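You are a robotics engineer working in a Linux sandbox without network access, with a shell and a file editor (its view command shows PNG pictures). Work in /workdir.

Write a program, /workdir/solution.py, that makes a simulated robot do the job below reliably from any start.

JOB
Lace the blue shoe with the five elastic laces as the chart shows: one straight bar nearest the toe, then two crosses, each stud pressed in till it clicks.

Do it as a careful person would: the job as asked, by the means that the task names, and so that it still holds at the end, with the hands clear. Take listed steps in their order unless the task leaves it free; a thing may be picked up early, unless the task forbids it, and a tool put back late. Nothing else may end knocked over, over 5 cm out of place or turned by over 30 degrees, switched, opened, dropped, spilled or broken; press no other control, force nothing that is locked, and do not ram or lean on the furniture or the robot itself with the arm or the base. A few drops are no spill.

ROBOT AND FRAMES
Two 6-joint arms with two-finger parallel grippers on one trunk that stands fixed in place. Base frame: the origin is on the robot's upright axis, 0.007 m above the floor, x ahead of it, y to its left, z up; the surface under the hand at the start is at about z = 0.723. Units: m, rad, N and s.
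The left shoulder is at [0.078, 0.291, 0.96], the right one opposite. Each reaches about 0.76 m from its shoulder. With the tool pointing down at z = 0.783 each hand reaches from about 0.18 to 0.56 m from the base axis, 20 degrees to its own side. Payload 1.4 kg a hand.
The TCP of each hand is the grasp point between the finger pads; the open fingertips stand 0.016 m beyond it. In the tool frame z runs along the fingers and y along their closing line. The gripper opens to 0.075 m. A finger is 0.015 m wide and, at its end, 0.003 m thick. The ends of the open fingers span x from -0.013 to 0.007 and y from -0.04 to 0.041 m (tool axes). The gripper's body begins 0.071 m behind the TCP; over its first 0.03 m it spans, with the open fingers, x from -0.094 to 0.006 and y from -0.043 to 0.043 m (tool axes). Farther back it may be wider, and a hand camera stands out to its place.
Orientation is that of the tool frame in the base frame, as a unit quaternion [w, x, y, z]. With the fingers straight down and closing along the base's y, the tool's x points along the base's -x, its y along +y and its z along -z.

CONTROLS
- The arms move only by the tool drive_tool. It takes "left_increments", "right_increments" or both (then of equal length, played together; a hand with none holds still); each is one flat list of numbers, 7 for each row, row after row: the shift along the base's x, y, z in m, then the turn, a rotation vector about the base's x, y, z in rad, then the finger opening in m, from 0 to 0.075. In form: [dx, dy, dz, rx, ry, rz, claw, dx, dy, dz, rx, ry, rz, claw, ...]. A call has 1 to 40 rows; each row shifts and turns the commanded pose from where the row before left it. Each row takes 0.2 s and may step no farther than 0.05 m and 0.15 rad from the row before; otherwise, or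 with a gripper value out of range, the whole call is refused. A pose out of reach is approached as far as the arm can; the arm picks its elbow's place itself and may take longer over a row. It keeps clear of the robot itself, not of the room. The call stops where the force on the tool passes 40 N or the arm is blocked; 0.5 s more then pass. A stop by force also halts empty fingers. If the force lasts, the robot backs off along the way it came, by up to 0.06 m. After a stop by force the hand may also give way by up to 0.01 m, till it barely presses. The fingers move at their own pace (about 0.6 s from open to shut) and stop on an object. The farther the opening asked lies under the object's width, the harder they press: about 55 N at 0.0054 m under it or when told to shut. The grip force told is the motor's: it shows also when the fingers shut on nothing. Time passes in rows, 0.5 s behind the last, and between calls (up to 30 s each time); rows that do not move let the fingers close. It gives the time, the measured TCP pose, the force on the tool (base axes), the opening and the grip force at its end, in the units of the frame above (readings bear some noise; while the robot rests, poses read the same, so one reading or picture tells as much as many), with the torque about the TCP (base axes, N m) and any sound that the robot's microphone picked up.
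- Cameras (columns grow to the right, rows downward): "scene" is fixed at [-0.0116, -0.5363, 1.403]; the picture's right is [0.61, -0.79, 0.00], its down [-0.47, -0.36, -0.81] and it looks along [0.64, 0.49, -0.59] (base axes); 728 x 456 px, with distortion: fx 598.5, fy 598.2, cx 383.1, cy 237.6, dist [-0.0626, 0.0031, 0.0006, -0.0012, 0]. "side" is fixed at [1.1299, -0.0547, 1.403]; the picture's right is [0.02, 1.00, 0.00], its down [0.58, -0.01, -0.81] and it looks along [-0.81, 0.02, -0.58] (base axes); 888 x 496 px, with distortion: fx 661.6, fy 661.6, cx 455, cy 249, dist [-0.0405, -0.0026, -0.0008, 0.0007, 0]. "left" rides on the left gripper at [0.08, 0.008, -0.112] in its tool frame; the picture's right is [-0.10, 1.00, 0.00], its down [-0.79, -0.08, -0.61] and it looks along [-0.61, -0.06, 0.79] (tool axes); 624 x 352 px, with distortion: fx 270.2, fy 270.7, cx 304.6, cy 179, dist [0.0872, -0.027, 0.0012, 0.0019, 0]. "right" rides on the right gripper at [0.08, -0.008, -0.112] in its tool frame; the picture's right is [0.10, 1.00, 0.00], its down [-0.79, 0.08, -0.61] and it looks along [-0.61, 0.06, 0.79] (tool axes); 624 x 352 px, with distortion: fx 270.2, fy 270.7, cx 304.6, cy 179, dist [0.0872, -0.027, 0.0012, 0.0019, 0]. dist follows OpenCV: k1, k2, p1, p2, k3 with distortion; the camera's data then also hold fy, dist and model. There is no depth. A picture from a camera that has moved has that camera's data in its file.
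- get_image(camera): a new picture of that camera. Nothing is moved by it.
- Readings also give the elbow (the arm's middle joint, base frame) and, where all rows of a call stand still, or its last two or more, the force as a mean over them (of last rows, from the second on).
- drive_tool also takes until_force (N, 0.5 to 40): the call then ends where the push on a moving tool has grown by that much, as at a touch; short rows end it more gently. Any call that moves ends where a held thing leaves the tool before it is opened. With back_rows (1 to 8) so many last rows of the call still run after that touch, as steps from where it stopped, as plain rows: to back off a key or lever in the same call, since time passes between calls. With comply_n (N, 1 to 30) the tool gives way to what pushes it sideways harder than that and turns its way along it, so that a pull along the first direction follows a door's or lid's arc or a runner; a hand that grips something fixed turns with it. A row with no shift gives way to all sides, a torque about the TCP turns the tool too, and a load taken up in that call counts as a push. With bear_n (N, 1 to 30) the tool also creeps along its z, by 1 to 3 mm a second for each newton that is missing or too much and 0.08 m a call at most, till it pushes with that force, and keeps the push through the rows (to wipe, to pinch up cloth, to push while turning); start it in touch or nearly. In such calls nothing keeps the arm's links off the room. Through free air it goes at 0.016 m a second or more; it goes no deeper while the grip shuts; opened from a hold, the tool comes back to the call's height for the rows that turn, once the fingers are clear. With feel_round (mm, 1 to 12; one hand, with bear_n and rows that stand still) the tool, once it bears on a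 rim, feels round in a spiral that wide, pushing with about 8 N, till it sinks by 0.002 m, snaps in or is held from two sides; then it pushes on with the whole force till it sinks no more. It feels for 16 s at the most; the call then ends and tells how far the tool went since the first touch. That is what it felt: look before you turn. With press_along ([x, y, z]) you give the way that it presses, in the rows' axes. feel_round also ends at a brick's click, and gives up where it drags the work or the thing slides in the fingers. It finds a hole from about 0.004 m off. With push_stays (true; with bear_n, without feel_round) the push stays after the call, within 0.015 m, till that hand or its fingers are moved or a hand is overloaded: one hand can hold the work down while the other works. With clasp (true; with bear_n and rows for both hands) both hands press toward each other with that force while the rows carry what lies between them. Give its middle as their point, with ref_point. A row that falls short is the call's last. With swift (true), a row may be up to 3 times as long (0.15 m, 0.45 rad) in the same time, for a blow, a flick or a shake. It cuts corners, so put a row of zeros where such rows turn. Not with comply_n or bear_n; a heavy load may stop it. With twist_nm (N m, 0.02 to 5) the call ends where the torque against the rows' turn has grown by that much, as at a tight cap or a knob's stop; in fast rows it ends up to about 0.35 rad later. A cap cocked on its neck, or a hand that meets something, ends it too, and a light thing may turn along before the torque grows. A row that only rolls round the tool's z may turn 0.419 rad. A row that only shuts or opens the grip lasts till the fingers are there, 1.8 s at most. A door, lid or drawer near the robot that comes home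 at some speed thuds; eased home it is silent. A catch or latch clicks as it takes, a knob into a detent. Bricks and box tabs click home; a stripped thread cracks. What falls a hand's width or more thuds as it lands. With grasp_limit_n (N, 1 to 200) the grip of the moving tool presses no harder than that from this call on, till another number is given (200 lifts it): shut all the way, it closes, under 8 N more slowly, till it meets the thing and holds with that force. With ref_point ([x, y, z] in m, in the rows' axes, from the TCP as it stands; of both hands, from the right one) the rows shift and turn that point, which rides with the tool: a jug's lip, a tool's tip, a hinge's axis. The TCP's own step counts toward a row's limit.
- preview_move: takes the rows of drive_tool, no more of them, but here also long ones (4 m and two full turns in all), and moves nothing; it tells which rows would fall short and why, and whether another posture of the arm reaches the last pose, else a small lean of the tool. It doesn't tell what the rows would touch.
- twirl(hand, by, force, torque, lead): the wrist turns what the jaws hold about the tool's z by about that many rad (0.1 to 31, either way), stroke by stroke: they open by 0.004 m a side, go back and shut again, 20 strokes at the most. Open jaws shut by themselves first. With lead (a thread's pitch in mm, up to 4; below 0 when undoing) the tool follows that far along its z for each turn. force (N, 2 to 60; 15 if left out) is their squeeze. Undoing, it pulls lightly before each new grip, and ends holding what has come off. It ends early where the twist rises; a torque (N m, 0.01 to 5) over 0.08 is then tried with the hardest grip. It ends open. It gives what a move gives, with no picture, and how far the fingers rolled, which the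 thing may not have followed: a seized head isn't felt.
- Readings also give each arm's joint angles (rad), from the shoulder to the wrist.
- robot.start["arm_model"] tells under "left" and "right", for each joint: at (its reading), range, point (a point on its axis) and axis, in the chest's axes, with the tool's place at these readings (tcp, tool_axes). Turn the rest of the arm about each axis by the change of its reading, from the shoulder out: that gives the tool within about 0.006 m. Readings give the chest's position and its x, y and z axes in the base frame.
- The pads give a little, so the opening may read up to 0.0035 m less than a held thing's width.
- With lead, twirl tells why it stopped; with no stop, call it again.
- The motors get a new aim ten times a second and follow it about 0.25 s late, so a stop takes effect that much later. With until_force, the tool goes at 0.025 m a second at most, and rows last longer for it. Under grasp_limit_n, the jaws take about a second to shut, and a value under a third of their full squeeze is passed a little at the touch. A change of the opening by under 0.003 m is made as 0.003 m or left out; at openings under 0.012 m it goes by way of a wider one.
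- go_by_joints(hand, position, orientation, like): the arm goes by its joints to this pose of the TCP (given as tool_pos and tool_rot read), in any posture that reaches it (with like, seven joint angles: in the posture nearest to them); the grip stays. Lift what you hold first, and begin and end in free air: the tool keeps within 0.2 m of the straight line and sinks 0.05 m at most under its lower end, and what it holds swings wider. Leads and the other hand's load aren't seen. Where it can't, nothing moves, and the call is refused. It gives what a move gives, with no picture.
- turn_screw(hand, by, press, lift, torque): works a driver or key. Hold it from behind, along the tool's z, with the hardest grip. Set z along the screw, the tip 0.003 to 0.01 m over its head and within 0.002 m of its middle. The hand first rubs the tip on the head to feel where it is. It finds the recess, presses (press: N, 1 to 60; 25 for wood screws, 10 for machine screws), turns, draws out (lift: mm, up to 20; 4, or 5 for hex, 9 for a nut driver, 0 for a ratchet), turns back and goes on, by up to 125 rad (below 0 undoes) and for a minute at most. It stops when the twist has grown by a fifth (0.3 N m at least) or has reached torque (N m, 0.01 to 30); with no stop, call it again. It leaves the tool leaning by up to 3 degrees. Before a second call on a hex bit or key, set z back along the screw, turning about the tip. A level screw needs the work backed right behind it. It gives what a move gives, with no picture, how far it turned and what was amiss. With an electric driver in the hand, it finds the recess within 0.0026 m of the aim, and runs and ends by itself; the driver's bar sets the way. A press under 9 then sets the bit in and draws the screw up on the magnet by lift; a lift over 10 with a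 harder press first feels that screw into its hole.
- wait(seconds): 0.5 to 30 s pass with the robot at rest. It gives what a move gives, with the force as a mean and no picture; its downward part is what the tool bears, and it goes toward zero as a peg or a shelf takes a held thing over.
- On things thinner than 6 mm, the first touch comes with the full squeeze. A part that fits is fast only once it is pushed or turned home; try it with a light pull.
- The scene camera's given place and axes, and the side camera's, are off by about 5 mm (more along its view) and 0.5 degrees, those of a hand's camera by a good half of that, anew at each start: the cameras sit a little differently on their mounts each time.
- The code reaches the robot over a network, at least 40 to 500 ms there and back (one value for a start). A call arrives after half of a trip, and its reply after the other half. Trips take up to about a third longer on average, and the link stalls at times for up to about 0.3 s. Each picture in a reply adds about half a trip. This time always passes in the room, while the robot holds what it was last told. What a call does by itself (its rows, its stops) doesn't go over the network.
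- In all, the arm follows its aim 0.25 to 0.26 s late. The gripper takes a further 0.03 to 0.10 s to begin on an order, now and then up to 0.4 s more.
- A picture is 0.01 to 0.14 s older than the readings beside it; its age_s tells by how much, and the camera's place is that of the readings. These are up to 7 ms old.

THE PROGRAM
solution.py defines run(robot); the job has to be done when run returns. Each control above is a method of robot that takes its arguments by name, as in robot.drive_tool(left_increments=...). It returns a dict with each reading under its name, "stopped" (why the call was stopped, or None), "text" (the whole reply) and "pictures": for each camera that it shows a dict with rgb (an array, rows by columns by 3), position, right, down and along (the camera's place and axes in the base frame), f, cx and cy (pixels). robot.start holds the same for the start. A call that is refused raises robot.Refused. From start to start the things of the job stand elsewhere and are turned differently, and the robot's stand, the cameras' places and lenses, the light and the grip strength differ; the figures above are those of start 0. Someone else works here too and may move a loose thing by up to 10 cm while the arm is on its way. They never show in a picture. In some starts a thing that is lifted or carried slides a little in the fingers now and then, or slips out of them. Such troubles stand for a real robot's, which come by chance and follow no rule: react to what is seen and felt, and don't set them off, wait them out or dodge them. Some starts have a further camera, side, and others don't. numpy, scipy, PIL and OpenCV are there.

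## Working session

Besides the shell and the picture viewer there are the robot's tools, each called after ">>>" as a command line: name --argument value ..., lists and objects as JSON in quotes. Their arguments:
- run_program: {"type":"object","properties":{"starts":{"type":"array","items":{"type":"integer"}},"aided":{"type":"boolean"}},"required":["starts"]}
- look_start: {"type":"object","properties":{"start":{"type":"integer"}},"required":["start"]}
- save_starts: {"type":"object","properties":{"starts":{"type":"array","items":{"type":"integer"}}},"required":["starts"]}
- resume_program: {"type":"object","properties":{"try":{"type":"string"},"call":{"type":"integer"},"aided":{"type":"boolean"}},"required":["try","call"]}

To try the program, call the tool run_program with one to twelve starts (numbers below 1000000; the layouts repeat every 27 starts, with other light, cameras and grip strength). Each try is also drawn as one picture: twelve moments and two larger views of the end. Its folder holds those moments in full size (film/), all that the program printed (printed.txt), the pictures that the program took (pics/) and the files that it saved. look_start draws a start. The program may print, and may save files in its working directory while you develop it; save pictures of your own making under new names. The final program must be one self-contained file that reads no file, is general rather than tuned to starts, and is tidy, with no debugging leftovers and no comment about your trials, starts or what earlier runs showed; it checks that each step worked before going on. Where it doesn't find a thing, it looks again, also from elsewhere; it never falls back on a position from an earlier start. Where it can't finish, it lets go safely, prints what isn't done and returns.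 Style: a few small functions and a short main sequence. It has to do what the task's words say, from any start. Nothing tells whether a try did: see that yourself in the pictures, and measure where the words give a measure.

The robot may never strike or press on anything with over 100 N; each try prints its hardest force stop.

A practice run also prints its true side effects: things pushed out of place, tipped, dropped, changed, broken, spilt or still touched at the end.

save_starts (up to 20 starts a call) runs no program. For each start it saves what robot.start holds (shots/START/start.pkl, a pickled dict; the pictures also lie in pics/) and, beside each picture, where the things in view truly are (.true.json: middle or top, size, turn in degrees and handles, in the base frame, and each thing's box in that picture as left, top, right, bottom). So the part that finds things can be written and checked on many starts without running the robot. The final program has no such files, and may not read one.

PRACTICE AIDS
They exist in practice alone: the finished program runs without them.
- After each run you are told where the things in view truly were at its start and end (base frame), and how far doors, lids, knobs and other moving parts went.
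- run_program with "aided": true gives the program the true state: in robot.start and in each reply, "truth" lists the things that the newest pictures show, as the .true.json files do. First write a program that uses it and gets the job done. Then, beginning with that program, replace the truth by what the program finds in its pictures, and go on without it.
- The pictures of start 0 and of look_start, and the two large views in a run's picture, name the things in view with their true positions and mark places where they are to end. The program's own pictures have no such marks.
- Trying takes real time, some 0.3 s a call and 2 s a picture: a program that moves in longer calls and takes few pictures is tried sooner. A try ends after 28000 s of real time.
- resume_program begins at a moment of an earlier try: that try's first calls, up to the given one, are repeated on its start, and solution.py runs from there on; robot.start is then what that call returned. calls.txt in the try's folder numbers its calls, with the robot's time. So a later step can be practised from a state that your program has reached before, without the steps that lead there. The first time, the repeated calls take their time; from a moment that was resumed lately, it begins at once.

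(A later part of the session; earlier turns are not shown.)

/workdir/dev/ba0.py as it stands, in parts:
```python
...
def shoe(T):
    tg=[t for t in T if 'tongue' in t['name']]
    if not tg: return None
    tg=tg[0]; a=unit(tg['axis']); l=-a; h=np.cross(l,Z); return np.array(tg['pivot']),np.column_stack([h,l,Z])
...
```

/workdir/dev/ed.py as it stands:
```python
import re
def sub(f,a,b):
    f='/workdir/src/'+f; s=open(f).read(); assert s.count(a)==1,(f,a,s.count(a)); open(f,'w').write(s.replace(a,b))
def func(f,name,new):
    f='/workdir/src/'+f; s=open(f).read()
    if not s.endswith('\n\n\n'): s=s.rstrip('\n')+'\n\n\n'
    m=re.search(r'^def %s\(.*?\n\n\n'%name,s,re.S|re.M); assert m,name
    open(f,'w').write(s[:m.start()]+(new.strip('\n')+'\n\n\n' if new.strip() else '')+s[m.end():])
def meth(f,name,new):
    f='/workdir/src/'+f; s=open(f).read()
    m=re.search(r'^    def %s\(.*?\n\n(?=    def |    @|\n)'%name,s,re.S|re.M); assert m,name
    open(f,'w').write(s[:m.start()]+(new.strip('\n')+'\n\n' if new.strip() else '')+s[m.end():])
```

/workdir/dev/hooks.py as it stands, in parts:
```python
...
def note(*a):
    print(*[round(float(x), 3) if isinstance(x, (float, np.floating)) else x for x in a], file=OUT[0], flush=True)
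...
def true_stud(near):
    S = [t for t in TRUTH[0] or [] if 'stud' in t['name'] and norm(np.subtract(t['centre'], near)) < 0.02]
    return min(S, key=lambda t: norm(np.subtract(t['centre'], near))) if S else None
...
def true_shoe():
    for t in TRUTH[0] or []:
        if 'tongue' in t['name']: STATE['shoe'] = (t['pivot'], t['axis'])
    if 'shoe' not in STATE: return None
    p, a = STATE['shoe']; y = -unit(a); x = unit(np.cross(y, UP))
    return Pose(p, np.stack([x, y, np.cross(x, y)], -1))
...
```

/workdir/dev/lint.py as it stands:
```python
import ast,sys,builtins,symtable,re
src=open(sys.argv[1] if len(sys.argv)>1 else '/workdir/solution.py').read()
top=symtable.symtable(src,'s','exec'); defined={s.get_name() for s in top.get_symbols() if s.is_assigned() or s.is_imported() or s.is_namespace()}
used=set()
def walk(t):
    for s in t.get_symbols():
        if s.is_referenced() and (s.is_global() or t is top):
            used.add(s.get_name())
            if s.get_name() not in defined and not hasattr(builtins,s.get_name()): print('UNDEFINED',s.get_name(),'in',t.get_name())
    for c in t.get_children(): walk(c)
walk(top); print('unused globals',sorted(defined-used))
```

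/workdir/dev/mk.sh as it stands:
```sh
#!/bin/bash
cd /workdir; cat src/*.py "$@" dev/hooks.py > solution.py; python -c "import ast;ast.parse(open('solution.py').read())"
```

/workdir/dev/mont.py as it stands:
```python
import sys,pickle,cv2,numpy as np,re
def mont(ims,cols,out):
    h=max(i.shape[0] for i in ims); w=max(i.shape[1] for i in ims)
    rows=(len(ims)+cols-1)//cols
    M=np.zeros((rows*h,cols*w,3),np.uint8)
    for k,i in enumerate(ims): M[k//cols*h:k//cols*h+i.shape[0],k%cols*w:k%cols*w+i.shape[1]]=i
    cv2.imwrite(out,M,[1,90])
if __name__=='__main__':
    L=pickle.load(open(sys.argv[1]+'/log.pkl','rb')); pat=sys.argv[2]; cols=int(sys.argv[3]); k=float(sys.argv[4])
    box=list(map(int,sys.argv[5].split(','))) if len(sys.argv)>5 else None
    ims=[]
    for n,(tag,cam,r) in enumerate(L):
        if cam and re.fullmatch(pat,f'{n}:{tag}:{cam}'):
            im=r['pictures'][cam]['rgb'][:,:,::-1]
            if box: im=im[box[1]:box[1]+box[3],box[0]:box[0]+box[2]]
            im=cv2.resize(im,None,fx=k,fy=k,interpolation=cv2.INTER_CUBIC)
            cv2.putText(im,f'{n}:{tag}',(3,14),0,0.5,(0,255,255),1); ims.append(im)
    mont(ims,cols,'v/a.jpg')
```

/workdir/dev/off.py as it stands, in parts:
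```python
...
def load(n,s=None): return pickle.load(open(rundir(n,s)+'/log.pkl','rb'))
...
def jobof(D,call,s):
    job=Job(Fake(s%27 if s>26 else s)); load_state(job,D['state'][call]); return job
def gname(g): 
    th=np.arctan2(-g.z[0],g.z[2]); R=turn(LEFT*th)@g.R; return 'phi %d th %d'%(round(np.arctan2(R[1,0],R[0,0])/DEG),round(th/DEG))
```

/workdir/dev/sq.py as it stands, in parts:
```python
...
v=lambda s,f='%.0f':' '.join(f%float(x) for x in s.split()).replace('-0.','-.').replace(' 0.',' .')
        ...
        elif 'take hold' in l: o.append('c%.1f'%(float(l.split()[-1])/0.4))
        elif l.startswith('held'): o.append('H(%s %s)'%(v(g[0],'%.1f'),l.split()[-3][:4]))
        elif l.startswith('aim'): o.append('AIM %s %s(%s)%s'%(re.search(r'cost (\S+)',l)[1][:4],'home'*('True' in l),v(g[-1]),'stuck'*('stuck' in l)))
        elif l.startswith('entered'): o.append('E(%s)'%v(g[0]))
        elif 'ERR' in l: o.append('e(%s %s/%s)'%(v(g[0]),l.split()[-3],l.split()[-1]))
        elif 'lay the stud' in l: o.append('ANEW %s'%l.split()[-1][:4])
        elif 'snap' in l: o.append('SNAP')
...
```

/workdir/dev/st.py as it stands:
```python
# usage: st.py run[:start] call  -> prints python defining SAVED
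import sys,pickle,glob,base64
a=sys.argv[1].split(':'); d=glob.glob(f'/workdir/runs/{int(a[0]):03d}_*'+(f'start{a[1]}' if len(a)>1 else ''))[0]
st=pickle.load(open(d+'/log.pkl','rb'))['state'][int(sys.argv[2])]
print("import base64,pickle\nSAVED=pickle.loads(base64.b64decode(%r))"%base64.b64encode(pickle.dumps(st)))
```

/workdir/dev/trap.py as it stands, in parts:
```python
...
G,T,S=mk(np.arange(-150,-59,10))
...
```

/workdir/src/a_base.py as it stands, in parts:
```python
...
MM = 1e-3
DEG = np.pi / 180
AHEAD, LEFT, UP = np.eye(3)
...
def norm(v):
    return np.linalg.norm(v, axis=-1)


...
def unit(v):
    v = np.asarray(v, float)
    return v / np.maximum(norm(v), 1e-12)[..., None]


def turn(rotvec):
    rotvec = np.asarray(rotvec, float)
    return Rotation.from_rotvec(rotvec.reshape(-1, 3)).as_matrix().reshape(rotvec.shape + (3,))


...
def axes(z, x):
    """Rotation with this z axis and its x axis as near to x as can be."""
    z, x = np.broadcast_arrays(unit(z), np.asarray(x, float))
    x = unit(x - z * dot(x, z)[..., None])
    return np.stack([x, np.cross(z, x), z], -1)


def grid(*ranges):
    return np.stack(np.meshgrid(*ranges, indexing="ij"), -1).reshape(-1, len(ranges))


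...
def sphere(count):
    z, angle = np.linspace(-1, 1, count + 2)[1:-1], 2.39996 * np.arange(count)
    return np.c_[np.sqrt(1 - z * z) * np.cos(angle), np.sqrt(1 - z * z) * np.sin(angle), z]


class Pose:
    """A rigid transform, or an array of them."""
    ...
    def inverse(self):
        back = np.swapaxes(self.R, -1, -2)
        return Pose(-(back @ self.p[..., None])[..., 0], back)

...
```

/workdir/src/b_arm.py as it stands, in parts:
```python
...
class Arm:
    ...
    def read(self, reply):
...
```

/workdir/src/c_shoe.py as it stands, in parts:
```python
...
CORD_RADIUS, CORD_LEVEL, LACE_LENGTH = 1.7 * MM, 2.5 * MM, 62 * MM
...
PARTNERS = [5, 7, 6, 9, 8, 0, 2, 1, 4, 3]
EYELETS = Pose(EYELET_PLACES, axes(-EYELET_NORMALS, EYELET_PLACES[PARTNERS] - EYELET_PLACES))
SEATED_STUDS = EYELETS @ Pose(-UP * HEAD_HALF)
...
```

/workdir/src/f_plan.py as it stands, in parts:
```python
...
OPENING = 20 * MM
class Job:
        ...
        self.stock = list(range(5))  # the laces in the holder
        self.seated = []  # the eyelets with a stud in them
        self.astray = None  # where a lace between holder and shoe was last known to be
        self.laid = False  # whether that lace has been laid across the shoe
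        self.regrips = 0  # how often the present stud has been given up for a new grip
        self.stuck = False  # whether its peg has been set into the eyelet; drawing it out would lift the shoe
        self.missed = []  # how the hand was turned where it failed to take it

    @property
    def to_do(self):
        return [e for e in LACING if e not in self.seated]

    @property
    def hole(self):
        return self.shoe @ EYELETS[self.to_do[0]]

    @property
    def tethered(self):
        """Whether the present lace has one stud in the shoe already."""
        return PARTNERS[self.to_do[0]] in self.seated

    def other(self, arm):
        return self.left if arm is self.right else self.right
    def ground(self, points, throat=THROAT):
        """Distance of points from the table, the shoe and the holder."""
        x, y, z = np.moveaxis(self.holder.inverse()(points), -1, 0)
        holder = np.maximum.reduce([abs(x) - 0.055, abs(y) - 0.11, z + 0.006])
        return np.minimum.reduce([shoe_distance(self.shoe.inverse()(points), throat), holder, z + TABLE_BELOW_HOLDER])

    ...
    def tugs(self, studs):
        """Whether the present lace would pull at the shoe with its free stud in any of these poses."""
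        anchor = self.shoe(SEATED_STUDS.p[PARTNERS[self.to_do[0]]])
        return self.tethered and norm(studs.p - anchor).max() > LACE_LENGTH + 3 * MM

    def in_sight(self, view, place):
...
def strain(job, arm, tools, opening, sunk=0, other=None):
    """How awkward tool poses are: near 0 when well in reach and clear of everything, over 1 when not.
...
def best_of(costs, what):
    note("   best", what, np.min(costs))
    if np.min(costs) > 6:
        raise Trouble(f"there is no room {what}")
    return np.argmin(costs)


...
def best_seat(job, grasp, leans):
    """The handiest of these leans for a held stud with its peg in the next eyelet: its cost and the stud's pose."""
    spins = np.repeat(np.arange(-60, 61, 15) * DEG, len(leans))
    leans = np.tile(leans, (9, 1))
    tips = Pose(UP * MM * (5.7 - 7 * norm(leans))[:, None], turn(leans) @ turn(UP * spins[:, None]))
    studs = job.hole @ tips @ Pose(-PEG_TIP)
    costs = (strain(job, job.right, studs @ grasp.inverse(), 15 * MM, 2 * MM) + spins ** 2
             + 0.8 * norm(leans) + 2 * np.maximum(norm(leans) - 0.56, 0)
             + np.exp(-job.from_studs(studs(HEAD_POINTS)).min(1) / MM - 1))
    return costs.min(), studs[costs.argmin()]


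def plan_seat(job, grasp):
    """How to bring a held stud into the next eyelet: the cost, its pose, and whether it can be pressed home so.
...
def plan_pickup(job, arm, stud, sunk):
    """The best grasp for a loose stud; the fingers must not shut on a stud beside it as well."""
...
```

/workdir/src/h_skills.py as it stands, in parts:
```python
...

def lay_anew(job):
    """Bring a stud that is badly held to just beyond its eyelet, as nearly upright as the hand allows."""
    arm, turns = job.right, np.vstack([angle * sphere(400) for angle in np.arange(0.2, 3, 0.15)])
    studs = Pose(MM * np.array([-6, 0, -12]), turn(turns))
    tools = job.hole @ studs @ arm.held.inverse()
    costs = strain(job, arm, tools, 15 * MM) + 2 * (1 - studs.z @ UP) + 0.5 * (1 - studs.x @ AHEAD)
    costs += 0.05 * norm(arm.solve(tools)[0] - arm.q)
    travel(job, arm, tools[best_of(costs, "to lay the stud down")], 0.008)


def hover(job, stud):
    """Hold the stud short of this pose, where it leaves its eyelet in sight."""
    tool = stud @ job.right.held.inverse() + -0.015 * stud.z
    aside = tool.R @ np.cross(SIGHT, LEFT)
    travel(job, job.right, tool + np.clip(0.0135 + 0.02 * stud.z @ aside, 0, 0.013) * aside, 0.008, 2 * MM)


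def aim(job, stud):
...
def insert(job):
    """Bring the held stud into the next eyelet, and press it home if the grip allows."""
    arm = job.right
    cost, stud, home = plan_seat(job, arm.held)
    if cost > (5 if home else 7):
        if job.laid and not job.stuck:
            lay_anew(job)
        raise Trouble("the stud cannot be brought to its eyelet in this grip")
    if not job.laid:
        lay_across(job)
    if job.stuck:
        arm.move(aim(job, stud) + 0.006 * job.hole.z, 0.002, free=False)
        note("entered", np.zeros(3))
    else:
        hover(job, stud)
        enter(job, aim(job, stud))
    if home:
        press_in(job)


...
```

View /workdir/v/a.jpg

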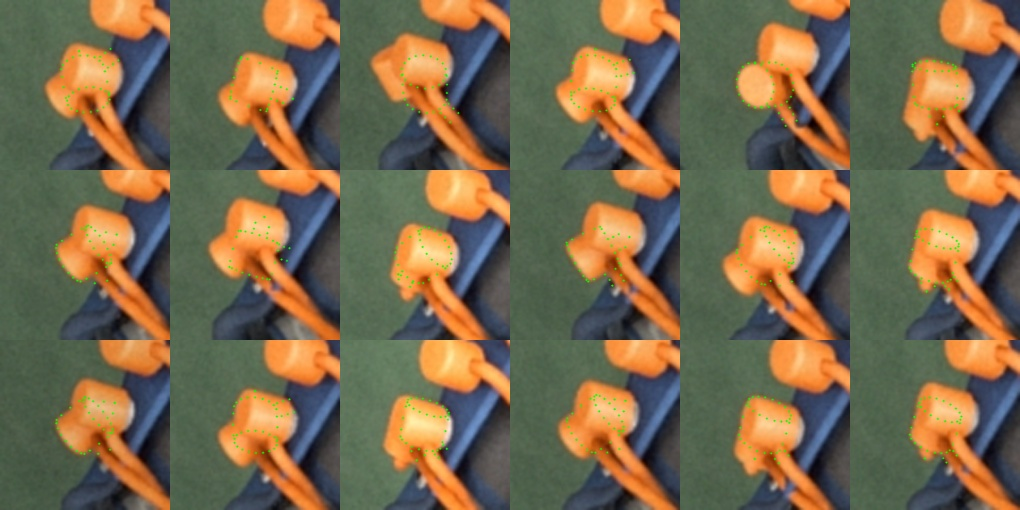

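```bash
cd /workdir && cat > /tmp/a.py <<'E'
import sys; exec(open('/workdir/dev/off.py').read())
OUT[0]=open('/dev/null','w')
for s,c in ((3003,572),(3003,604),(9009,685),(9009,720)):
    D=load(51,s); job=jobof(D,c,s); arm=job.right; print(s,c,gname(arm.held))
    turns=np.vstack([angle * sphere(400) for angle in np.arange(0.2, 2.4, 0.1)])
    for p in ([-6,0,-12],[-9,0,-9],[-9,0,-12],[-9,0,-16],[-9,6,-10],[-9,-6,-10],[0,0,-16],[0,0,-25]):
        studs=job.hole@Pose(MM*np.array(p),turn(turns)); st=strain(job,arm,studs@arm.held.inverse(),15*MM); loc=job.hole.inverse()@studs
        lean=np.degrees(np.arccos(loc.z[:,2])); bend=np.degrees(np.arccos(loc.x[:,0])); q=Rotation.from_matrix(loc.R).as_quat(); tw=np.degrees(2*np.arctan(q[:,0]/q[:,3])); o=[]
        for lim in (45,90):
            k=np.argmin(abs(tw)+0.5*lean+1e3*(st>1)+1e3*(bend>lim)); o.append('tw%.0f l%.0f b%.0f z(%.1f %.1f %.1f) s%.1f'%(tw[k],lean[k],bend[k],*studs.z[k]@job.shoe.R,st[k]))
        print('  ',(job.shoe.inverse()(studs.p[0])*1e3).round(),'h%.0f d%.0f'%(job.ground(studs.p[:1])[0]*1e3,norm(studs.p[0]-job.shoe(SEATED_STUDS.p[8]))*1e3),*o)
for z,x in [([-1,.1,0],[.1,.8,.6]),([-.7,.45,-.6],[0,.7,.7]),([-.35,.4,-.85],[-.1,.85,.5])]:
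    q=Rotation.from_matrix(EYELETS.R[4].T@axes(z,x)).as_quat(); print(np.degrees(2*np.arctan(q[0]/q[3])))
E
python /tmp/a.py | sed 's/0\././g'
```

```text
3003 572 phi 105 th -110
   [ 72. -34.  45.] h11 d60 tw70 l65 b43 z(-.8 .4 -.5) s.1 tw36 l43 b66 z(-.4 .9 -.3) s.6
   [ 75. -34.  42.] h9 d61 tw70 l65 b43 z(-.8 .4 -.5) s.5 tw40 l38 b71 z(-.3 .8 -.4) s.9
   [ 74. -36.  44.] h12 d63 tw70 l65 b43 z(-.8 .4 -.5) s.1 tw40 l38 b71 z(-.3 .8 -.4) s.2
   [ 73. -39.  47.] h16 d65 tw64 l61 b40 z(-.7 .4 -.6) s.4 tw37 l30 b79 z(-.2 .8 -.5) s.3
   [ 79. -32.  47.] h9 d62 tw70 l65 b43 z(-.8 .4 -.5) s.4 tw36 l43 b66 z(-.4 .9 -.3) s.8
   [ 71. -36.  39.] h10 d62 tw70 l65 b43 z(-.8 .4 -.5) s.5 tw40 l46 b71 z(-.4 .9 -.3) s.7
   [ 68. -33.  51.] h15 d58 tw64 l61 b40 z(-.7 .4 -.6) s.1 tw40 l38 b71 z(-.3 .8 -.4) s.8
   [ 65. -39.  57.] h24 d65 tw59 l56 b37 z(-.6 .4 -.6) s1.0 tw10 l25 b80 z(.1 .9 -.3) s.6
3003 604 phi 120 th -110
   [ 72. -34.  45.] h11 d60 tw77 l72 b42 z(-.7 .1 -.7) s.4 tw43 l49 b76 z(-.4 .9 -.2) s.6
   [ 75. -34.  42.] h9 d61 tw82 l76 b45 z(-.8 .0 -.6) s.7 tw48 l43 b81 z(-.4 .9 -.3) s.5
   [ 74. -36.  44.] h12 d63 tw77 l72 b42 z(-.7 .1 -.7) s.6 tw44 l33 b89 z(-.3 .8 -.5) s.6
   [ 73. -39.  47.] h16 d65 tw70 l65 b43 z(-.8 .4 -.5) s.8 tw44 l33 b89 z(-.3 .8 -.5) s.2
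   [ 79. -32.  47.] h9 d62 tw77 l72 b42 z(-.7 .1 -.7) s.5 tw65 l51 b77 z(-.6 .7 -.4) s.6
   [ 71. -36.  39.] h10 d62 tw78 l77 b39 z(-.7 -.1 -.7) s.8 tw47 l52 b81 z(-.4 .9 -.1) s.5
   [ 68. -33.  51.] h15 d58 tw70 l65 b43 z(-.8 .4 -.5) s.5 tw44 l41 b76 z(-.4 .9 -.4) s.9
   [ 65. -39.  57.] h24 d65 tw70 l65 b43 z(-.8 .4 -.5) s.6 tw23 l22 b89 z(-.0 .9 -.5) s.4
9009 685 phi 105 th -120
   [ 72. -34.  45.] h11 d60 tw69 l78 b43 z(-.3 -.4 -.9) s.7 tw52 l45 b86 z(-.4 .9 -.3) s.8
   [ 75. -34.  42.] h9 d61 tw69 l78 b43 z(-.3 -.4 -.9) s.9 tw46 l60 b68 z(-.6 .8 -.1) s.3
   [ 74. -36.  44.] h12 d63 tw69 l78 b43 z(-.3 -.4 -.9) s.5 tw40 l46 b71 z(-.4 .9 -.3) s.5
   [ 73. -39.  47.] h16 d65 tw69 l78 b43 z(-.3 -.4 -.9) s.4 tw40 l32 b84 z(-.2 .8 -.5) s.4
   [ 79. -32.  47.] h9 d62 tw69 l78 b43 z(-.3 -.4 -.9) s.6 tw46 l60 b68 z(-.6 .8 -.1) s.3
   [ 71. -36.  39.] h10 d62 tw71 l75 b40 z(-.9 .4 -.3) s1.0 tw43 l49 b76 z(-.4 .9 -.2) s.4
   [ 68. -33.  51.] h15 d58 tw71 l75 b40 z(-.9 .4 -.3) s.3 tw37 l30 b79 z(-.2 .8 -.5) s.8
   [ 65. -39.  57.] h24 d65 tw70 l65 b43 z(-.8 .4 -.5) s.3 tw4 l38 b86 z(.1 1.0 -.1) s.5
9009 720 phi 120 th -115
   [ 72. -34.  45.] h11 d60 tw78 l77 b39 z(-.7 -.1 -.7) s.5 tw48 l43 b81 z(-.4 .9 -.3) s.7
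   [ 75. -34.  42.] h9 d61 tw78 l77 b39 z(-.7 -.1 -.7) s.7 tw63 l56 b71 z(-.6 .7 -.3) s.5
   [ 74. -36.  44.] h12 d63 tw78 l77 b39 z(-.7 -.1 -.7) s.4 tw48 l43 b81 z(-.4 .9 -.3) s.3
   [ 73. -39.  47.] h16 d65 tw78 l77 b39 z(-.7 -.1 -.7) s.3 tw44 l33 b89 z(-.3 .8 -.5) s.6
   [ 79. -32.  47.] h9 d62 tw78 l77 b39 z(-.7 -.1 -.7) s.4 tw56 l59 b68 z(-.6 .8 -.2) s.6
   [ 71. -36.  39.] h10 d62 tw78 l77 b39 z(-.7 -.1 -.7) s.6 tw47 l52 b81 z(-.4 .9 -.1) s1.0
   [ 68. -33.  51.] h15 d58 tw78 l77 b39 z(-.7 -.1 -.7) s.4 tw61 l43 b88 z(-.5 .7 -.6) s.2
   [ 65. -39.  57.] h24 d65 tw70 l65 b43 z(-.8 .4 -.5) s.2 tw23 l22 b89 z(-.0 .9 -.5) s.5
105.52015735760568
6.30588312897625
43.035129035912995
```

```bash
cd /workdir && python - <<'E'
exec(open('dev/ed.py').read())
func('h_skills.py','lay_anew','''
def lay_anew(job):
    """Bring a stud that is badly held to just over its eyelet, with the twist taken out of its cord.

    The cord will straighten itself, but the stud is apt to lean as far as the cord is twisted.
    """
    arm, turns = job.right, np.vstack([angle * sphere(400) for angle in np.arange(0.2, 2.5, 0.12)])
    studs = Pose(MM * grid([-6, -1, 4], [0], [-12, -17, -22])[:, None], turn(turns))
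    tools = job.hole @ studs @ arm.held.inverse()
    twists = 2 * np.arctan(np.tan(norm(turns) / 2) * unit(turns)[:, 0])
    spans = norm(job.hole(studs.p) - job.anchor) + 0.005 * (1 - studs.x @ AHEAD)
    costs = (strain(job, arm, tools, 15 * MM) + 2 * twists ** 2 + 0.3 * norm(turns) ** 2 - 60 * studs.p @ UP
             + 200 * abs(spans - LACE_LENGTH - MM))
    best = np.unravel_index(best_of(costs / 3, "to lay the stud down"), costs.shape)
    note("anew", studs.p[best] * 1e3, turns[best[1]] / DEG, twists[best[1]] / DEG, spans[best] * 1e3)
    travel(job, arm, tools[best], 0.008)
''')
sub('f_plan.py','''        anchor = self.shoe(SEATED_STUDS.p[PARTNERS[self.to_do[0]]])
        return self.tethered and norm(studs.p - anchor).max() > LACE_LENGTH + 3 * MM
''','''        return self.tethered and norm(studs.p - self.anchor).max() > LACE_LENGTH + 3 * MM
''')
sub('f_plan.py','''    @property
    def tethered(self):''','''    @property
    def anchor(self):
        """Where the present lace's other stud belongs."""
        return self.shoe(SEATED_STUDS.p[PARTNERS[self.to_do[0]]])

    @property
    def tethered(self):''')
sub('f_plan.py','''    costs = (strain(job, job.right, studs @ grasp.inverse(), 15 * MM, 2 * MM) + spins ** 2
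             + 0.8 * norm(leans) + 2 * np.maximum(norm(leans) - 0.56, 0)
''','''    costs = (strain(job, job.right, studs @ grasp.inverse(), 15 * MM, 2 * MM) + spins ** 2
             + 0.8 * norm(leans) + np.maximum(norm(leans) - 0.56, 0) * np.interp(studs.z @ UP, [-0.6, -0.2], [2, 8])
''')
E
cat > /tmp/a.py <<'E'
import sys; exec(open('/workdir/dev/off.py').read())
travel=lambda *a:0
for s,c in ((3003,572),(3003,604),(9009,685),(9009,720),(9009,813),(207,684)):
    D=load(51,s); job=jobof(D,c,s); t=time.time(); lay_anew(job); print(time.time()-t, plan_seat(job,job.right.held)[::2])
job=jobof(load(51,3003),551,3003); job.right.claw=OPENING
g=plan_pickup(job,job.right,job.shoe@Pose(MM*np.array([69,-32,36]),axes([-1,.1,0],[.1,.8,.6])),0); print(gname(g))
E
python /tmp/a.py
```

```text
Traceback (most recent call last):
  File "/tmp/a.py", line 4, in <module>
    D=load(51,s); job=jobof(D,c,s); t=time.time(); lay_anew(job); print(time.time()-t, plan_seat(job,job.right.held)[::2])
                                                   ~~~~~~~~^^^^^
  File "/workdir/src/h_skills.py", line 215, in lay_anew
    costs = (strain(job, arm, tools, 15 * MM) + 2 * twists ** 2 + 0.3 * norm(turns) ** 2 - 60 * studs.p @ UP
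             ~~~~~~^^^^^^^^^^^^^^^^^^^^^^^^^^
  File "/workdir/src/f_plan.py", line 90, in strain
    cost[spare > 0] = np.exp(-np.array(gaps) / (1.2 * MM)).sum(0)
    ~~~~^^^^^^^^^^^
IndexError: too many indices for array: array is 1-dimensional, but 2 were indexed
```

```bash
cd /workdir && python - <<'E'
exec(open('dev/ed.py').read())
func('h_skills.py','lay_anew','''
def lay_anew(job):
    """Bring a stud that is badly held to just over its eyelet, with the twist and the slack taken out of its cord.

    The cord will straighten itself, but the stud is apt to lean as far as the cord is twisted.
    """
    twists, bends, sides, heights = grid(np.arange(-150, 151, 15) * DEG, np.linspace(0.1, 1.7, 7),
                                         np.arange(0, 360, 20) * DEG, MM * np.array([12, 17, 22])).T[..., None]
    R = turn(bends * (LEFT * np.cos(sides) + UP * np.sin(sides))) @ turn(twists * AHEAD)
    slack = LACE_LENGTH + MM - norm(job.hole(-heights * UP) - job.anchor)[:, None] - 0.005 * (1 - np.cos(bends))
    tools = job.hole @ Pose(-heights * UP - np.minimum(slack, 6 * MM) * AHEAD, R) @ job.right.held.inverse()
    costs = strain(job, job.right, tools, 15 * MM) + np.ravel(2 * twists ** 2 + 0.3 * bends ** 2 + 60 * heights)
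    note("anew", *(np.c_[twists / DEG, bends / DEG, sides / DEG, heights / MM, slack / MM][costs.argmin()]))
    travel(job, job.right, tools[best_of(costs / 3, "to lay the stud down")], 0.008)
''')
E
python /tmp/a.py
```

```text
anew 30.0 82.124 100.0 22.0 -4.122
   best to lay the stud down 0.842
0.08926224708557129 (np.float64(6.600056554480001), False)
anew 30.0 97.403 100.0 22.0 -5.451
   best to lay the stud down 0.943
0.04857349395751953 (np.float64(104.56550142413802), False)
anew 15.0 97.403 80.0 22.0 -5.451
   best to lay the stud down 0.83
0.05565381050109863 (np.float64(6.21981228837196), False)
anew 30.0 97.403 100.0 22.0 -5.451
   best to lay the stud down 0.948
0.04466605186462402 (np.float64(1044.1756577193314), False)
anew 60.0 97.403 100.0 22.0 -5.451
   best to lay the stud down 1.629
0.038558006286621094 (np.float64(inf), True)
anew 15.0 51.566 80.0 12.0 5.445
   best to lay the stud down 0.375
0.08326148986816406 (np.float64(1.5505859866044647), False)
   best to take hold of the stud 2.821
phi 105 th -115
```

```bash
cd /workdir && python - <<'E'
exec(open('dev/ed.py').read())
sub('h_skills.py','if cost > (5 if home else 7):','if cost > 5.5:')
s=open('dev/sq.py').read()
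s=s.replace("""        elif 'lay the stud' in l: o.append('ANEW %s'%l.split()[-1][:4])""","""        elif l.startswith('anew'): o.append('ANEW(%s)'%v(l[4:]))""").replace("elif 'ERR' in l:","elif 'ERR' in l and len(sys.argv)>4:").replace("elif l.startswith('held'):","elif l.startswith('held') and len(sys.argv)>4:")
open('dev/sq.py','w').write(s)
E
python dev/st.py 51:3003 536 > /tmp/st.py; dev/mk.sh /tmp/st.py; python dev/lint.py
```

```text
unused globals ['contextlib', 'time']
```

>>> resume_program --try "051_start3003" --call 536 --aided true

```text
start 3003: the program ran to its end; ended at 1686 s after 148 calls; force stops 0; side effects: none; picture: runs/053_start3003/film.png
truly, at the start (base frame, m): orange elastic lace middle [0.601, 0.125, 0.756]; lace stud middle [0.57, 0.128, 0.756], turned -96.0 degrees; lace stud middle [0.632, 0.122, 0.756], turned 84.0 degrees; orange elastic lace middle [0.597, 0.083, 0.756]; lace stud middle [0.566, 0.086, 0.756], turned -96.0 degrees; lace stud middle [0.628, 0.08, 0.756], turned 84.0 degrees; orange elastic lace middle [0.593, 0.042, 0.756]; lace stud middle [0.562, 0.045, 0.756], turned -96.0 degrees; lace stud middle [0.623, 0.038, 0.756], turned 84.0 degrees; orange elastic lace middle [0.588, 0.0, 0.756]; lace stud middle [0.558, 0.003, 0.756], turned -96.0 degrees; lace stud middle [0.619, -0.003, 0.756], turned 84.0 degrees; orange elastic lace middle [0.584, -0.042, 0.756]; lace stud middle [0.553, -0.039, 0.756], turned -96.0 degrees; lace stud middle [0.615, -0.045, 0.756], turned 84.0 degrees; lace holder middle [0.593, 0.042, 0.747], turned -96.0 degrees
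truly, at the end (base frame, m): orange elastic lace middle [0.518, -0.32, 0.832]; lace stud middle [0.516, -0.341, 0.834], turned -9.0 degrees; lace stud middle [0.513, -0.296, 0.834], turned -177.0 degrees; orange elastic lace middle [0.538, -0.316, 0.843]; lace stud middle [0.531, -0.341, 0.842], turned -21.0 degrees; lace stud middle [0.544, -0.294, 0.851], turned 145.0 degrees; orange elastic lace middle [0.541, -0.317, 0.846]; lace stud middle [0.546, -0.34, 0.851], turned 35.0 degrees; lace stud middle [0.528, -0.295, 0.842], turned -153.0 degrees; orange elastic lace middle [0.571, -0.315, 0.863]; lace stud middle [0.562, -0.339, 0.859], turned -16.0 degrees; lace stud middle [0.577, -0.291, 0.86], turned 165.0 degrees; orange elastic lace middle [0.57, -0.316, 0.864]; lace stud middle [0.579, -0.34, 0.861], turned 40.0 degrees; lace stud middle [0.56, -0.293, 0.859], turned -158.0 degrees; blue shoe tongue middle [0.562, -0.317, 0.841], turned to -6.1 degrees (shut -43.0, open 0.0)
truly, parts that move: blue shoe tongue turns from -43 (shut) to 0 (open) degrees: -6.2 at the start, -6.2 to -6.1 on the way, -6.1 at the end
Trying again: the right hand holds no stud.
All ten studs have clicked home.
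```

```bash
cd /workdir; python dev/sq.py 53 3003 9 | cut -c1-200
```

```text
16 L(65 -33 37|-.7 .5 -.6|0.1 .8 .6)0.93 c2.8 G(5.0 .0 15.1 th70 xy1.0 r0.18)
36 AIM 1.88 (32 -4 15) E(-1 1 1)
45 L(72 -26 50|-.2 .2 -1.0|-.1 1.0 .2)0.95 c1.8 G(1.1 .0 15.8 th35 xy1.0 r0.48) !holds no stud check_held<clo
76 L(65 -32 38|0.8 .1 -.6|0.1 .9 .3)0.89 c2.4 G(3.5 .0 15.8 th-10 xy0.7 r0.09)
93 AIM 2.16 (-5 -19 -15) E(-1 -0 -0)
108 L(66 -29 46|0.6 .5 -.7|-.6 .8 .0)0.96 c0.7 G(3.2 .0 14.6 th10 xy0.5 r0.06)
126 AIM 0.22 home(-0 -6 0)stuck E(0 0 0) SNAP
```

```bash
cd /workdir && python dev/st.py 51:3003 551 > /tmp/st.py; dev/mk.sh /tmp/st.py
```

```text
(no output)
```

>>> resume_program --try "051_start3003" --call 551 --aided true

```text
start 3003: the program ran to its end; ended at 1712 s after 135 calls; force stops 0; side effects: none; picture: runs/054_start3003/film.png
truly, at the start (base frame, m): orange elastic lace middle [0.601, 0.125, 0.756]; lace stud middle [0.57, 0.128, 0.756], turned -96.0 degrees; lace stud middle [0.632, 0.122, 0.756], turned 84.0 degrees; orange elastic lace middle [0.597, 0.083, 0.756]; lace stud middle [0.566, 0.086, 0.756], turned -96.0 degrees; lace stud middle [0.628, 0.08, 0.756], turned 84.0 degrees; orange elastic lace middle [0.593, 0.042, 0.756]; lace stud middle [0.562, 0.045, 0.756], turned -96.0 degrees; lace stud middle [0.623, 0.038, 0.756], turned 84.0 degrees; orange elastic lace middle [0.588, 0.0, 0.756]; lace stud middle [0.558, 0.003, 0.756], turned -96.0 degrees; lace stud middle [0.619, -0.003, 0.756], turned 84.0 degrees; orange elastic lace middle [0.584, -0.042, 0.756]; lace stud middle [0.553, -0.039, 0.756], turned -96.0 degrees; lace stud middle [0.615, -0.045, 0.756], turned 84.0 degrees; lace holder middle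 [0.593, 0.042, 0.747], turned -96.0 degrees
truly, at the end (base frame, m): orange elastic lace middle [0.518, -0.321, 0.832]; lace stud middle [0.515, -0.342, 0.834], turned -10.0 degrees; lace stud middle [0.512, -0.297, 0.834], turned -177.0 degrees; orange elastic lace middle [0.537, -0.317, 0.843]; lace stud middle [0.53, -0.342, 0.842], turned -21.0 degrees; lace stud middle [0.543, -0.295, 0.851], turned 144.0 degrees; orange elastic lace middle [0.54, -0.318, 0.846]; lace stud middle [0.545, -0.341, 0.851], turned 35.0 degrees; lace stud middle [0.528, -0.296, 0.842], turned -154.0 degrees; orange elastic lace middle [0.57, -0.316, 0.862]; lace stud middle [0.561, -0.34, 0.859], turned -16.0 degrees; lace stud middle [0.576, -0.292, 0.86], turned 165.0 degrees; orange elastic lace middle [0.571, -0.318, 0.863]; lace stud middle [0.578, -0.342, 0.861], turned 6.0 degrees; lace stud middle [0.559, -0.295, 0.859], turned -160.0 degrees; blue shoe tongue middle [0.561, -0.318, 0.84], turned to -6.7 degrees (shut -43.0, open 0.0)
truly, parts that move: blue shoe tongue turns from -43 (shut) to 0 (open) degrees: -6.2 at the start, -6.7 to -6 on the way, -6.7 at the end
Taking a new grip: the stud cannot be brought to its eyelet in this grip.
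All ten studs have clicked home.
```

```bash
cd /workdir; python dev/sq.py 54 3003 9 | cut -c1-200;  python dev/st.py 51:9009 661 > /tmp/st.py; dev/mk.sh /tmp/st.py
```

```text
0 L(69 -32 36|-1.0 .2 .1|0.2 .9 .4)0.92 c6.6 G(2.0 .0 13.3 th110 xy0.9 r0.40)
20 ANEW(30 97 100 22 -5) !the stud cannot be brought t
26 L(70 -33 37|-.8 .4 -.4|0.1 .8 .6)0.92 c3.2 G(2.1 .0 13.4 th80 xy1.0 r0.24)
50 AIM 3.28 (44 -12 28) E(-3 -1 0)
60 L(72 -32 39|-.6 .2 -.8|-.0 .9 .3)0.92 c3.2 G(1.8 .0 14.4 th65 xy1.0 r0.59)
79 AIM 2.91 (31 -8 29) E(-2 0 1)
92 L(74 -30 50|-.2 .5 -.8|-.2 .8 .6)0.92 c1.3 G(1.2 .0 15.7 th40 xy0.9 r0.17)
109 AIM 1.16 home(6 -1 15) E(-1 -0 -0) SNAP
```

>>> resume_program --try "051_start9009" --call 661 --aided true

```text
start 9009: the program ran to its end; ended at 2820 s after 292 calls; force stops 0; side effects: elastic b is still touched; picture: runs/055_start9009/film.png
truly, at the start (base frame, m): orange elastic lace middle [0.573, 0.26, 0.751]; lace stud middle [0.543, 0.254, 0.751], turned -79.0 degrees; lace stud middle [0.604, 0.266, 0.751], turned 101.0 degrees; orange elastic lace middle [0.582, 0.219, 0.751]; lace stud middle [0.551, 0.213, 0.751], turned -79.0 degrees; lace stud middle [0.612, 0.225, 0.751], turned 101.0 degrees; orange elastic lace middle [0.59, 0.178, 0.751]; lace stud middle [0.559, 0.172, 0.751], turned -79.0 degrees; lace stud middle [0.62, 0.184, 0.751], turned 101.0 degrees; orange elastic lace middle [0.598, 0.137, 0.751]; lace stud middle [0.568, 0.13, 0.751], turned -79.0 degrees; lace stud middle [0.628, 0.143, 0.751], turned 101.0 degrees; orange elastic lace middle [0.606, 0.095, 0.751]; lace stud middle [0.576, 0.089, 0.751], turned -79.0 degrees; lace stud middle [0.637, 0.101, 0.751], turned 101.0 degrees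; lace holder middle [0.59, 0.178, 0.741], turned -79.0 degrees
truly, at the end (base frame, m): orange elastic lace middle [0.575, -0.232, 0.828]; lace stud middle [0.575, -0.252, 0.829], turned -11.0 degrees; lace stud middle [0.567, -0.208, 0.829], turned -168.0 degrees; orange elastic lace middle [0.598, -0.225, 0.841]; lace stud middle [0.59, -0.249, 0.837], turned -27.0 degrees; lace stud middle [0.596, -0.202, 0.846], turned 165.0 degrees; orange elastic lace middle [0.598, -0.224, 0.845]; lace stud middle [0.605, -0.247, 0.846], turned 14.0 degrees; lace stud middle [0.581, -0.205, 0.837], turned -146.0 degrees; orange elastic lace middle [0.627, -0.219, 0.856]; lace stud middle [0.621, -0.244, 0.854], turned -20.0 degrees; lace stud middle [0.629, -0.194, 0.855], turned 170.0 degrees; orange elastic lace middle [0.636, -0.206, 0.856]; lace stud middle [0.664, -0.203, 0.847], turned 174.0 degrees; lace stud middle [0.612, -0.199, 0.854], turned -148.0 degrees; blue shoe tongue middle [0.617, -0.221, 0.835], turned to -6.6 degrees (shut -43.0, open 0.0)
truly, parts that move: blue shoe tongue turns from -43 (shut) to 0 (open) degrees: -6.5 at the start, -6.6 to -6.5 on the way, -6.6 at the end
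Taking a new grip: the stud cannot be brought to its eyelet in this grip.
Taking a new grip: the stud cannot be brought to its eyelet in this grip.
Trying again: there is no room to look.
Trying again: there is no room to look.
Trying again: there is no room to look.
Trying again: there is no room to look.
Trying again: there is no room to look.
Trying again: there is no room to look.
Trying again: there is no room to look.
Trying again: there is no room to look.
_TROUBLES', 9): raise RuntimeError('enough')
                                                       ^^^^^^^^^^^^^^^^^^^^^^^^^^^^
RuntimeError: enough
```

```bash
cd /workdir; python dev/sq.py 55 9009 9 | cut -c1-200
```

```text
0 L(69 -31 36|-1.0 .2 .0|0.2 .8 .6)0.92 c6.9 G(1.7 .0 13.9 th120 xy1.0 r0.43)
24 ANEW(15 97 80 22 -5) !the stud cannot be brought t
31 L(71 -32 36|-1.0 .2 .1|0.2 .9 .3)0.88 c7.4 G(1.7 .0 13.9 th120 xy0.9 r1.01)
52 ANEW(30 97 100 22 -5) !the stud cannot be brought t
58 L(34 14 28|0.4 .6 -.7|0.6 .4 .7)0.53 L(64 17 48|0.5 .7 -.5|0.7 -.7 -.3)0.24 L(33 17 29|0.6 -.8 .1|0.5 .6 .7)0.60 L(84 42 15|0.6 -.6 -.6|-.7 .1 -.7)-0.1 L(70 11 41|0.1 .9 -.5|-.7 .4 .6)0.39 L(53 33 
88 L(34 13 28|0.5 .6 -.7|0.5 .5 .8)0.58 L(57 41 2|0.6 -.2 -.8|-.3 -.9 .1)0.01 L(30 17 29|0.5 .3 .8|0.7 -.7 -.2)0.59 L(70 11 41|0.1 .9 -.5|-.7 .4 .6)0.29 L(54 34 9|0.4 -.7 -.6|-.6 -.7 .3)-0.4 !there is
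118 L(32 14 30|0.3 -.9 -.0|-.4 -.1 .9)0.52 L(72 11 40|0.2 .8 -.5|-.8 .5 .4)0.28 L(56 41 2|0.6 -.2 -.8|-.5 -.9 -.1)0.00 L(31 16 30|0.7 .5 -.5|0.7 -.7 .2)0.62 L(86 43 17|0.6 -.6 -.6|0.3 -.5 .8)-0.1 L(54
148 L(33 13 30|0.5 .7 -.6|0.3 .5 .8)0.51 L(33 16 29|0.8 .3 .6|0.3 -.9 .0)0.63 L(70 11 41|0.1 .9 -.5|-.7 .4 .6)0.28 L(53 33 10|0.4 -.7 -.6|-.6 -.7 .3)-0.3 !there is no room to look bes
178 L(32 15 28|0.5 .4 .8|0.4 -.9 .2)0.60 L(59 42 0|0.6 -.2 -.8|-.4 -.9 -.1)-0.0 L(72 11 40|0.3 .8 -.5|-.8 .5 .4)0.29 L(32 14 30|0.9 -.1 -.4|0.3 .8 .5)0.58 L(71 15 40|-.1 -1.0 .1|-.8 .2 .6)0.35 L(54 34
208 L(33 15 28|0.5 .6 -.6|0.6 .3 .8)0.64 L(56 42 1|0.6 -.2 -.8|0.1 -.9 .3)0.01 L(73 12 40|0.1 .9 -.4|-.8 .3 .5)0.27 L(32 16 29|0.7 .3 .6|0.6 -.7 -.3)0.63 L(55 34 8|0.4 -.7 -.6|-.6 -.7 .3)-0.3 L(71 12 
238 L(33 14 30|0.5 .6 -.6|0.5 .4 .8)0.60 L(57 41 2|0.6 -.2 -.8|-.2 -1.0 .2)-0.0 L(34 17 28|0.7 .2 .7|0.4 -.9 -.1)0.69 L(72 14 40|-.2 -1.0 .2|-.8 .2 .5)0.30 L(54 34 8|0.4 -.7 -.6|-.6 -.7 .4)-0.3 !there
268 L(33 14 28|0.6 .4 .7|0.6 -.8 -.1)0.59 L(101 13 34|-.2 .5 -.8|1.0 .1 -.2)0.23 L(30 16 30|0.7 .5 -.5|0.6 -.8 .2)0.61 L(71 14 41|-.2 -.9 .3|-.9 .3 .2)0.26 L(53 33 9|0.4 -.7 -.6|-.5 -.7 .4)-0.3 L(41 -
```

```bash
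cd /workdir && cat > dev/fl.py <<'E'
import sys; exec(open('/workdir/dev/off.py').read())
R={7:[],9:[]}
for d in sorted(sum([glob.glob(f'/workdir/runs/{g}_*') for g in sys.argv[1:]],[])):
    s=int(d.split('start')[1]); B=open(d+'/out.txt').read().split('==== STATE ')[1:]; D=pickle.load(open(d+'/log.pkl','rb')); seen=set()
    for a,b in zip(B,B[1:]):
        S=eval(re.search(r'seated (\[.*?\])',b)[1]); L=re.findall(r'^loose \[(.*?)\] \[(.*?)\] \[(.*?)\] (\S+)',b,re.M)
        if not S or S[-1] not in (8,9) or S[-1] in seen or not L: continue
        seen.add(S[-1]); p,z,x=[np.array(v.split(),float) for v in L[-1][:3]]; c=int(b.split()[0])
        TRUTH[0]=[e for e in D['log'] if e['call']>c][0]['truth']; sh=true_shoe(); A=sh@SEATED_STUDS[S[-1]]; t=true_stud(A.p)
        bx=np.cross(A.x,-A.z); spin=(t['yaw']-np.arctan2(bx[1],bx[0])/DEG+180)%360-180
        q=Rotation.from_matrix(EYELETS.R[PARTNERS[S[-1]]].T@axes(z,x)).as_quat(); tw=np.degrees(2*np.arctan(q[0]/q[3]))
        R[7 if S[-1]==9 else 9].append((spin,tw,p[0],s,a.count('pressed')))
for n in R: print(n,*['%.0f:%.0f(x%.0f s%d p%d)'%r for r in sorted(R[n])])
E
python dev/fl.py 047 049 051
```

```text
7 -16:44(x66 s10010 p2) -3:52(x66 s4004 p2) -0:54(x64 s58 p3) -0:57(x68 s64 p2) 0:110(x74 s5005 p2) 1:41(x68 s5005 p2) 1:19(x62 s59 p2) 2:52(x63 s1001 p2) 2:52(x65 s1001 p2) 2:50(x65 s63 p2) 2:53(x65 s65 p2) 2:54(x67 s61 p2) 3:110(x71 s3003 p1) 3:111(x70 s64 p2) 3:54(x64 s202 p1) 3:-15(x54 s50 p2) 4:110(x69 s9009 p3) 4:54(x67 s3003 p1) 4:50(x64 s60 p1) 4:42(x64 s52 p2) 4:51(x65 s62 p2) 4:111(x70 s57 p3) 5:91(x63 s2002 p2) 5:105(x70 s8008 p2) 5:64(x63 s6006 p2) 5:42(x61 s9009 p3) 6:54(x65 s7007 p1) 6:111(x70 s207 p3) 8:37(x64 s59 p2) 18:40(x64 s56 p3)
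9 -15:65(x65 s56 p2) -14:60(x66 s65 p2) -13:62(x67 s62 p2) -10:62(x66 s8008 p3) -6:105(x70 s52 p3) -5:65(x66 s58 p3) -5:-5(x69 s5005 p2) -4:45(x69 s64 p3) -4:61(x66 s207 p3) -4:60(x66 s10010 p4) -3:108(x72 s5005 p3) -2:65(x67 s4004 p3) -2:72(x64 s1001 p2) -2:108(x70 s50 p2) -2:60(x65 s61 p3) -1:105(x70 s7007 p2) -1:106(x69 s59 p3) -1:112(x69 s63 p3) -1:105(x69 s6006 p4) -1:103(x69 s9009 p3) -0:104(x69 s3003 p3) -0:71(x67 s2002 p4) -0:61(x65 s202 p2) -0:64(x66 s1001 p2) -0:64(x68 s57 p2) 1:58(x69 s60 p3) 12:118(x70 s64 p2)
```

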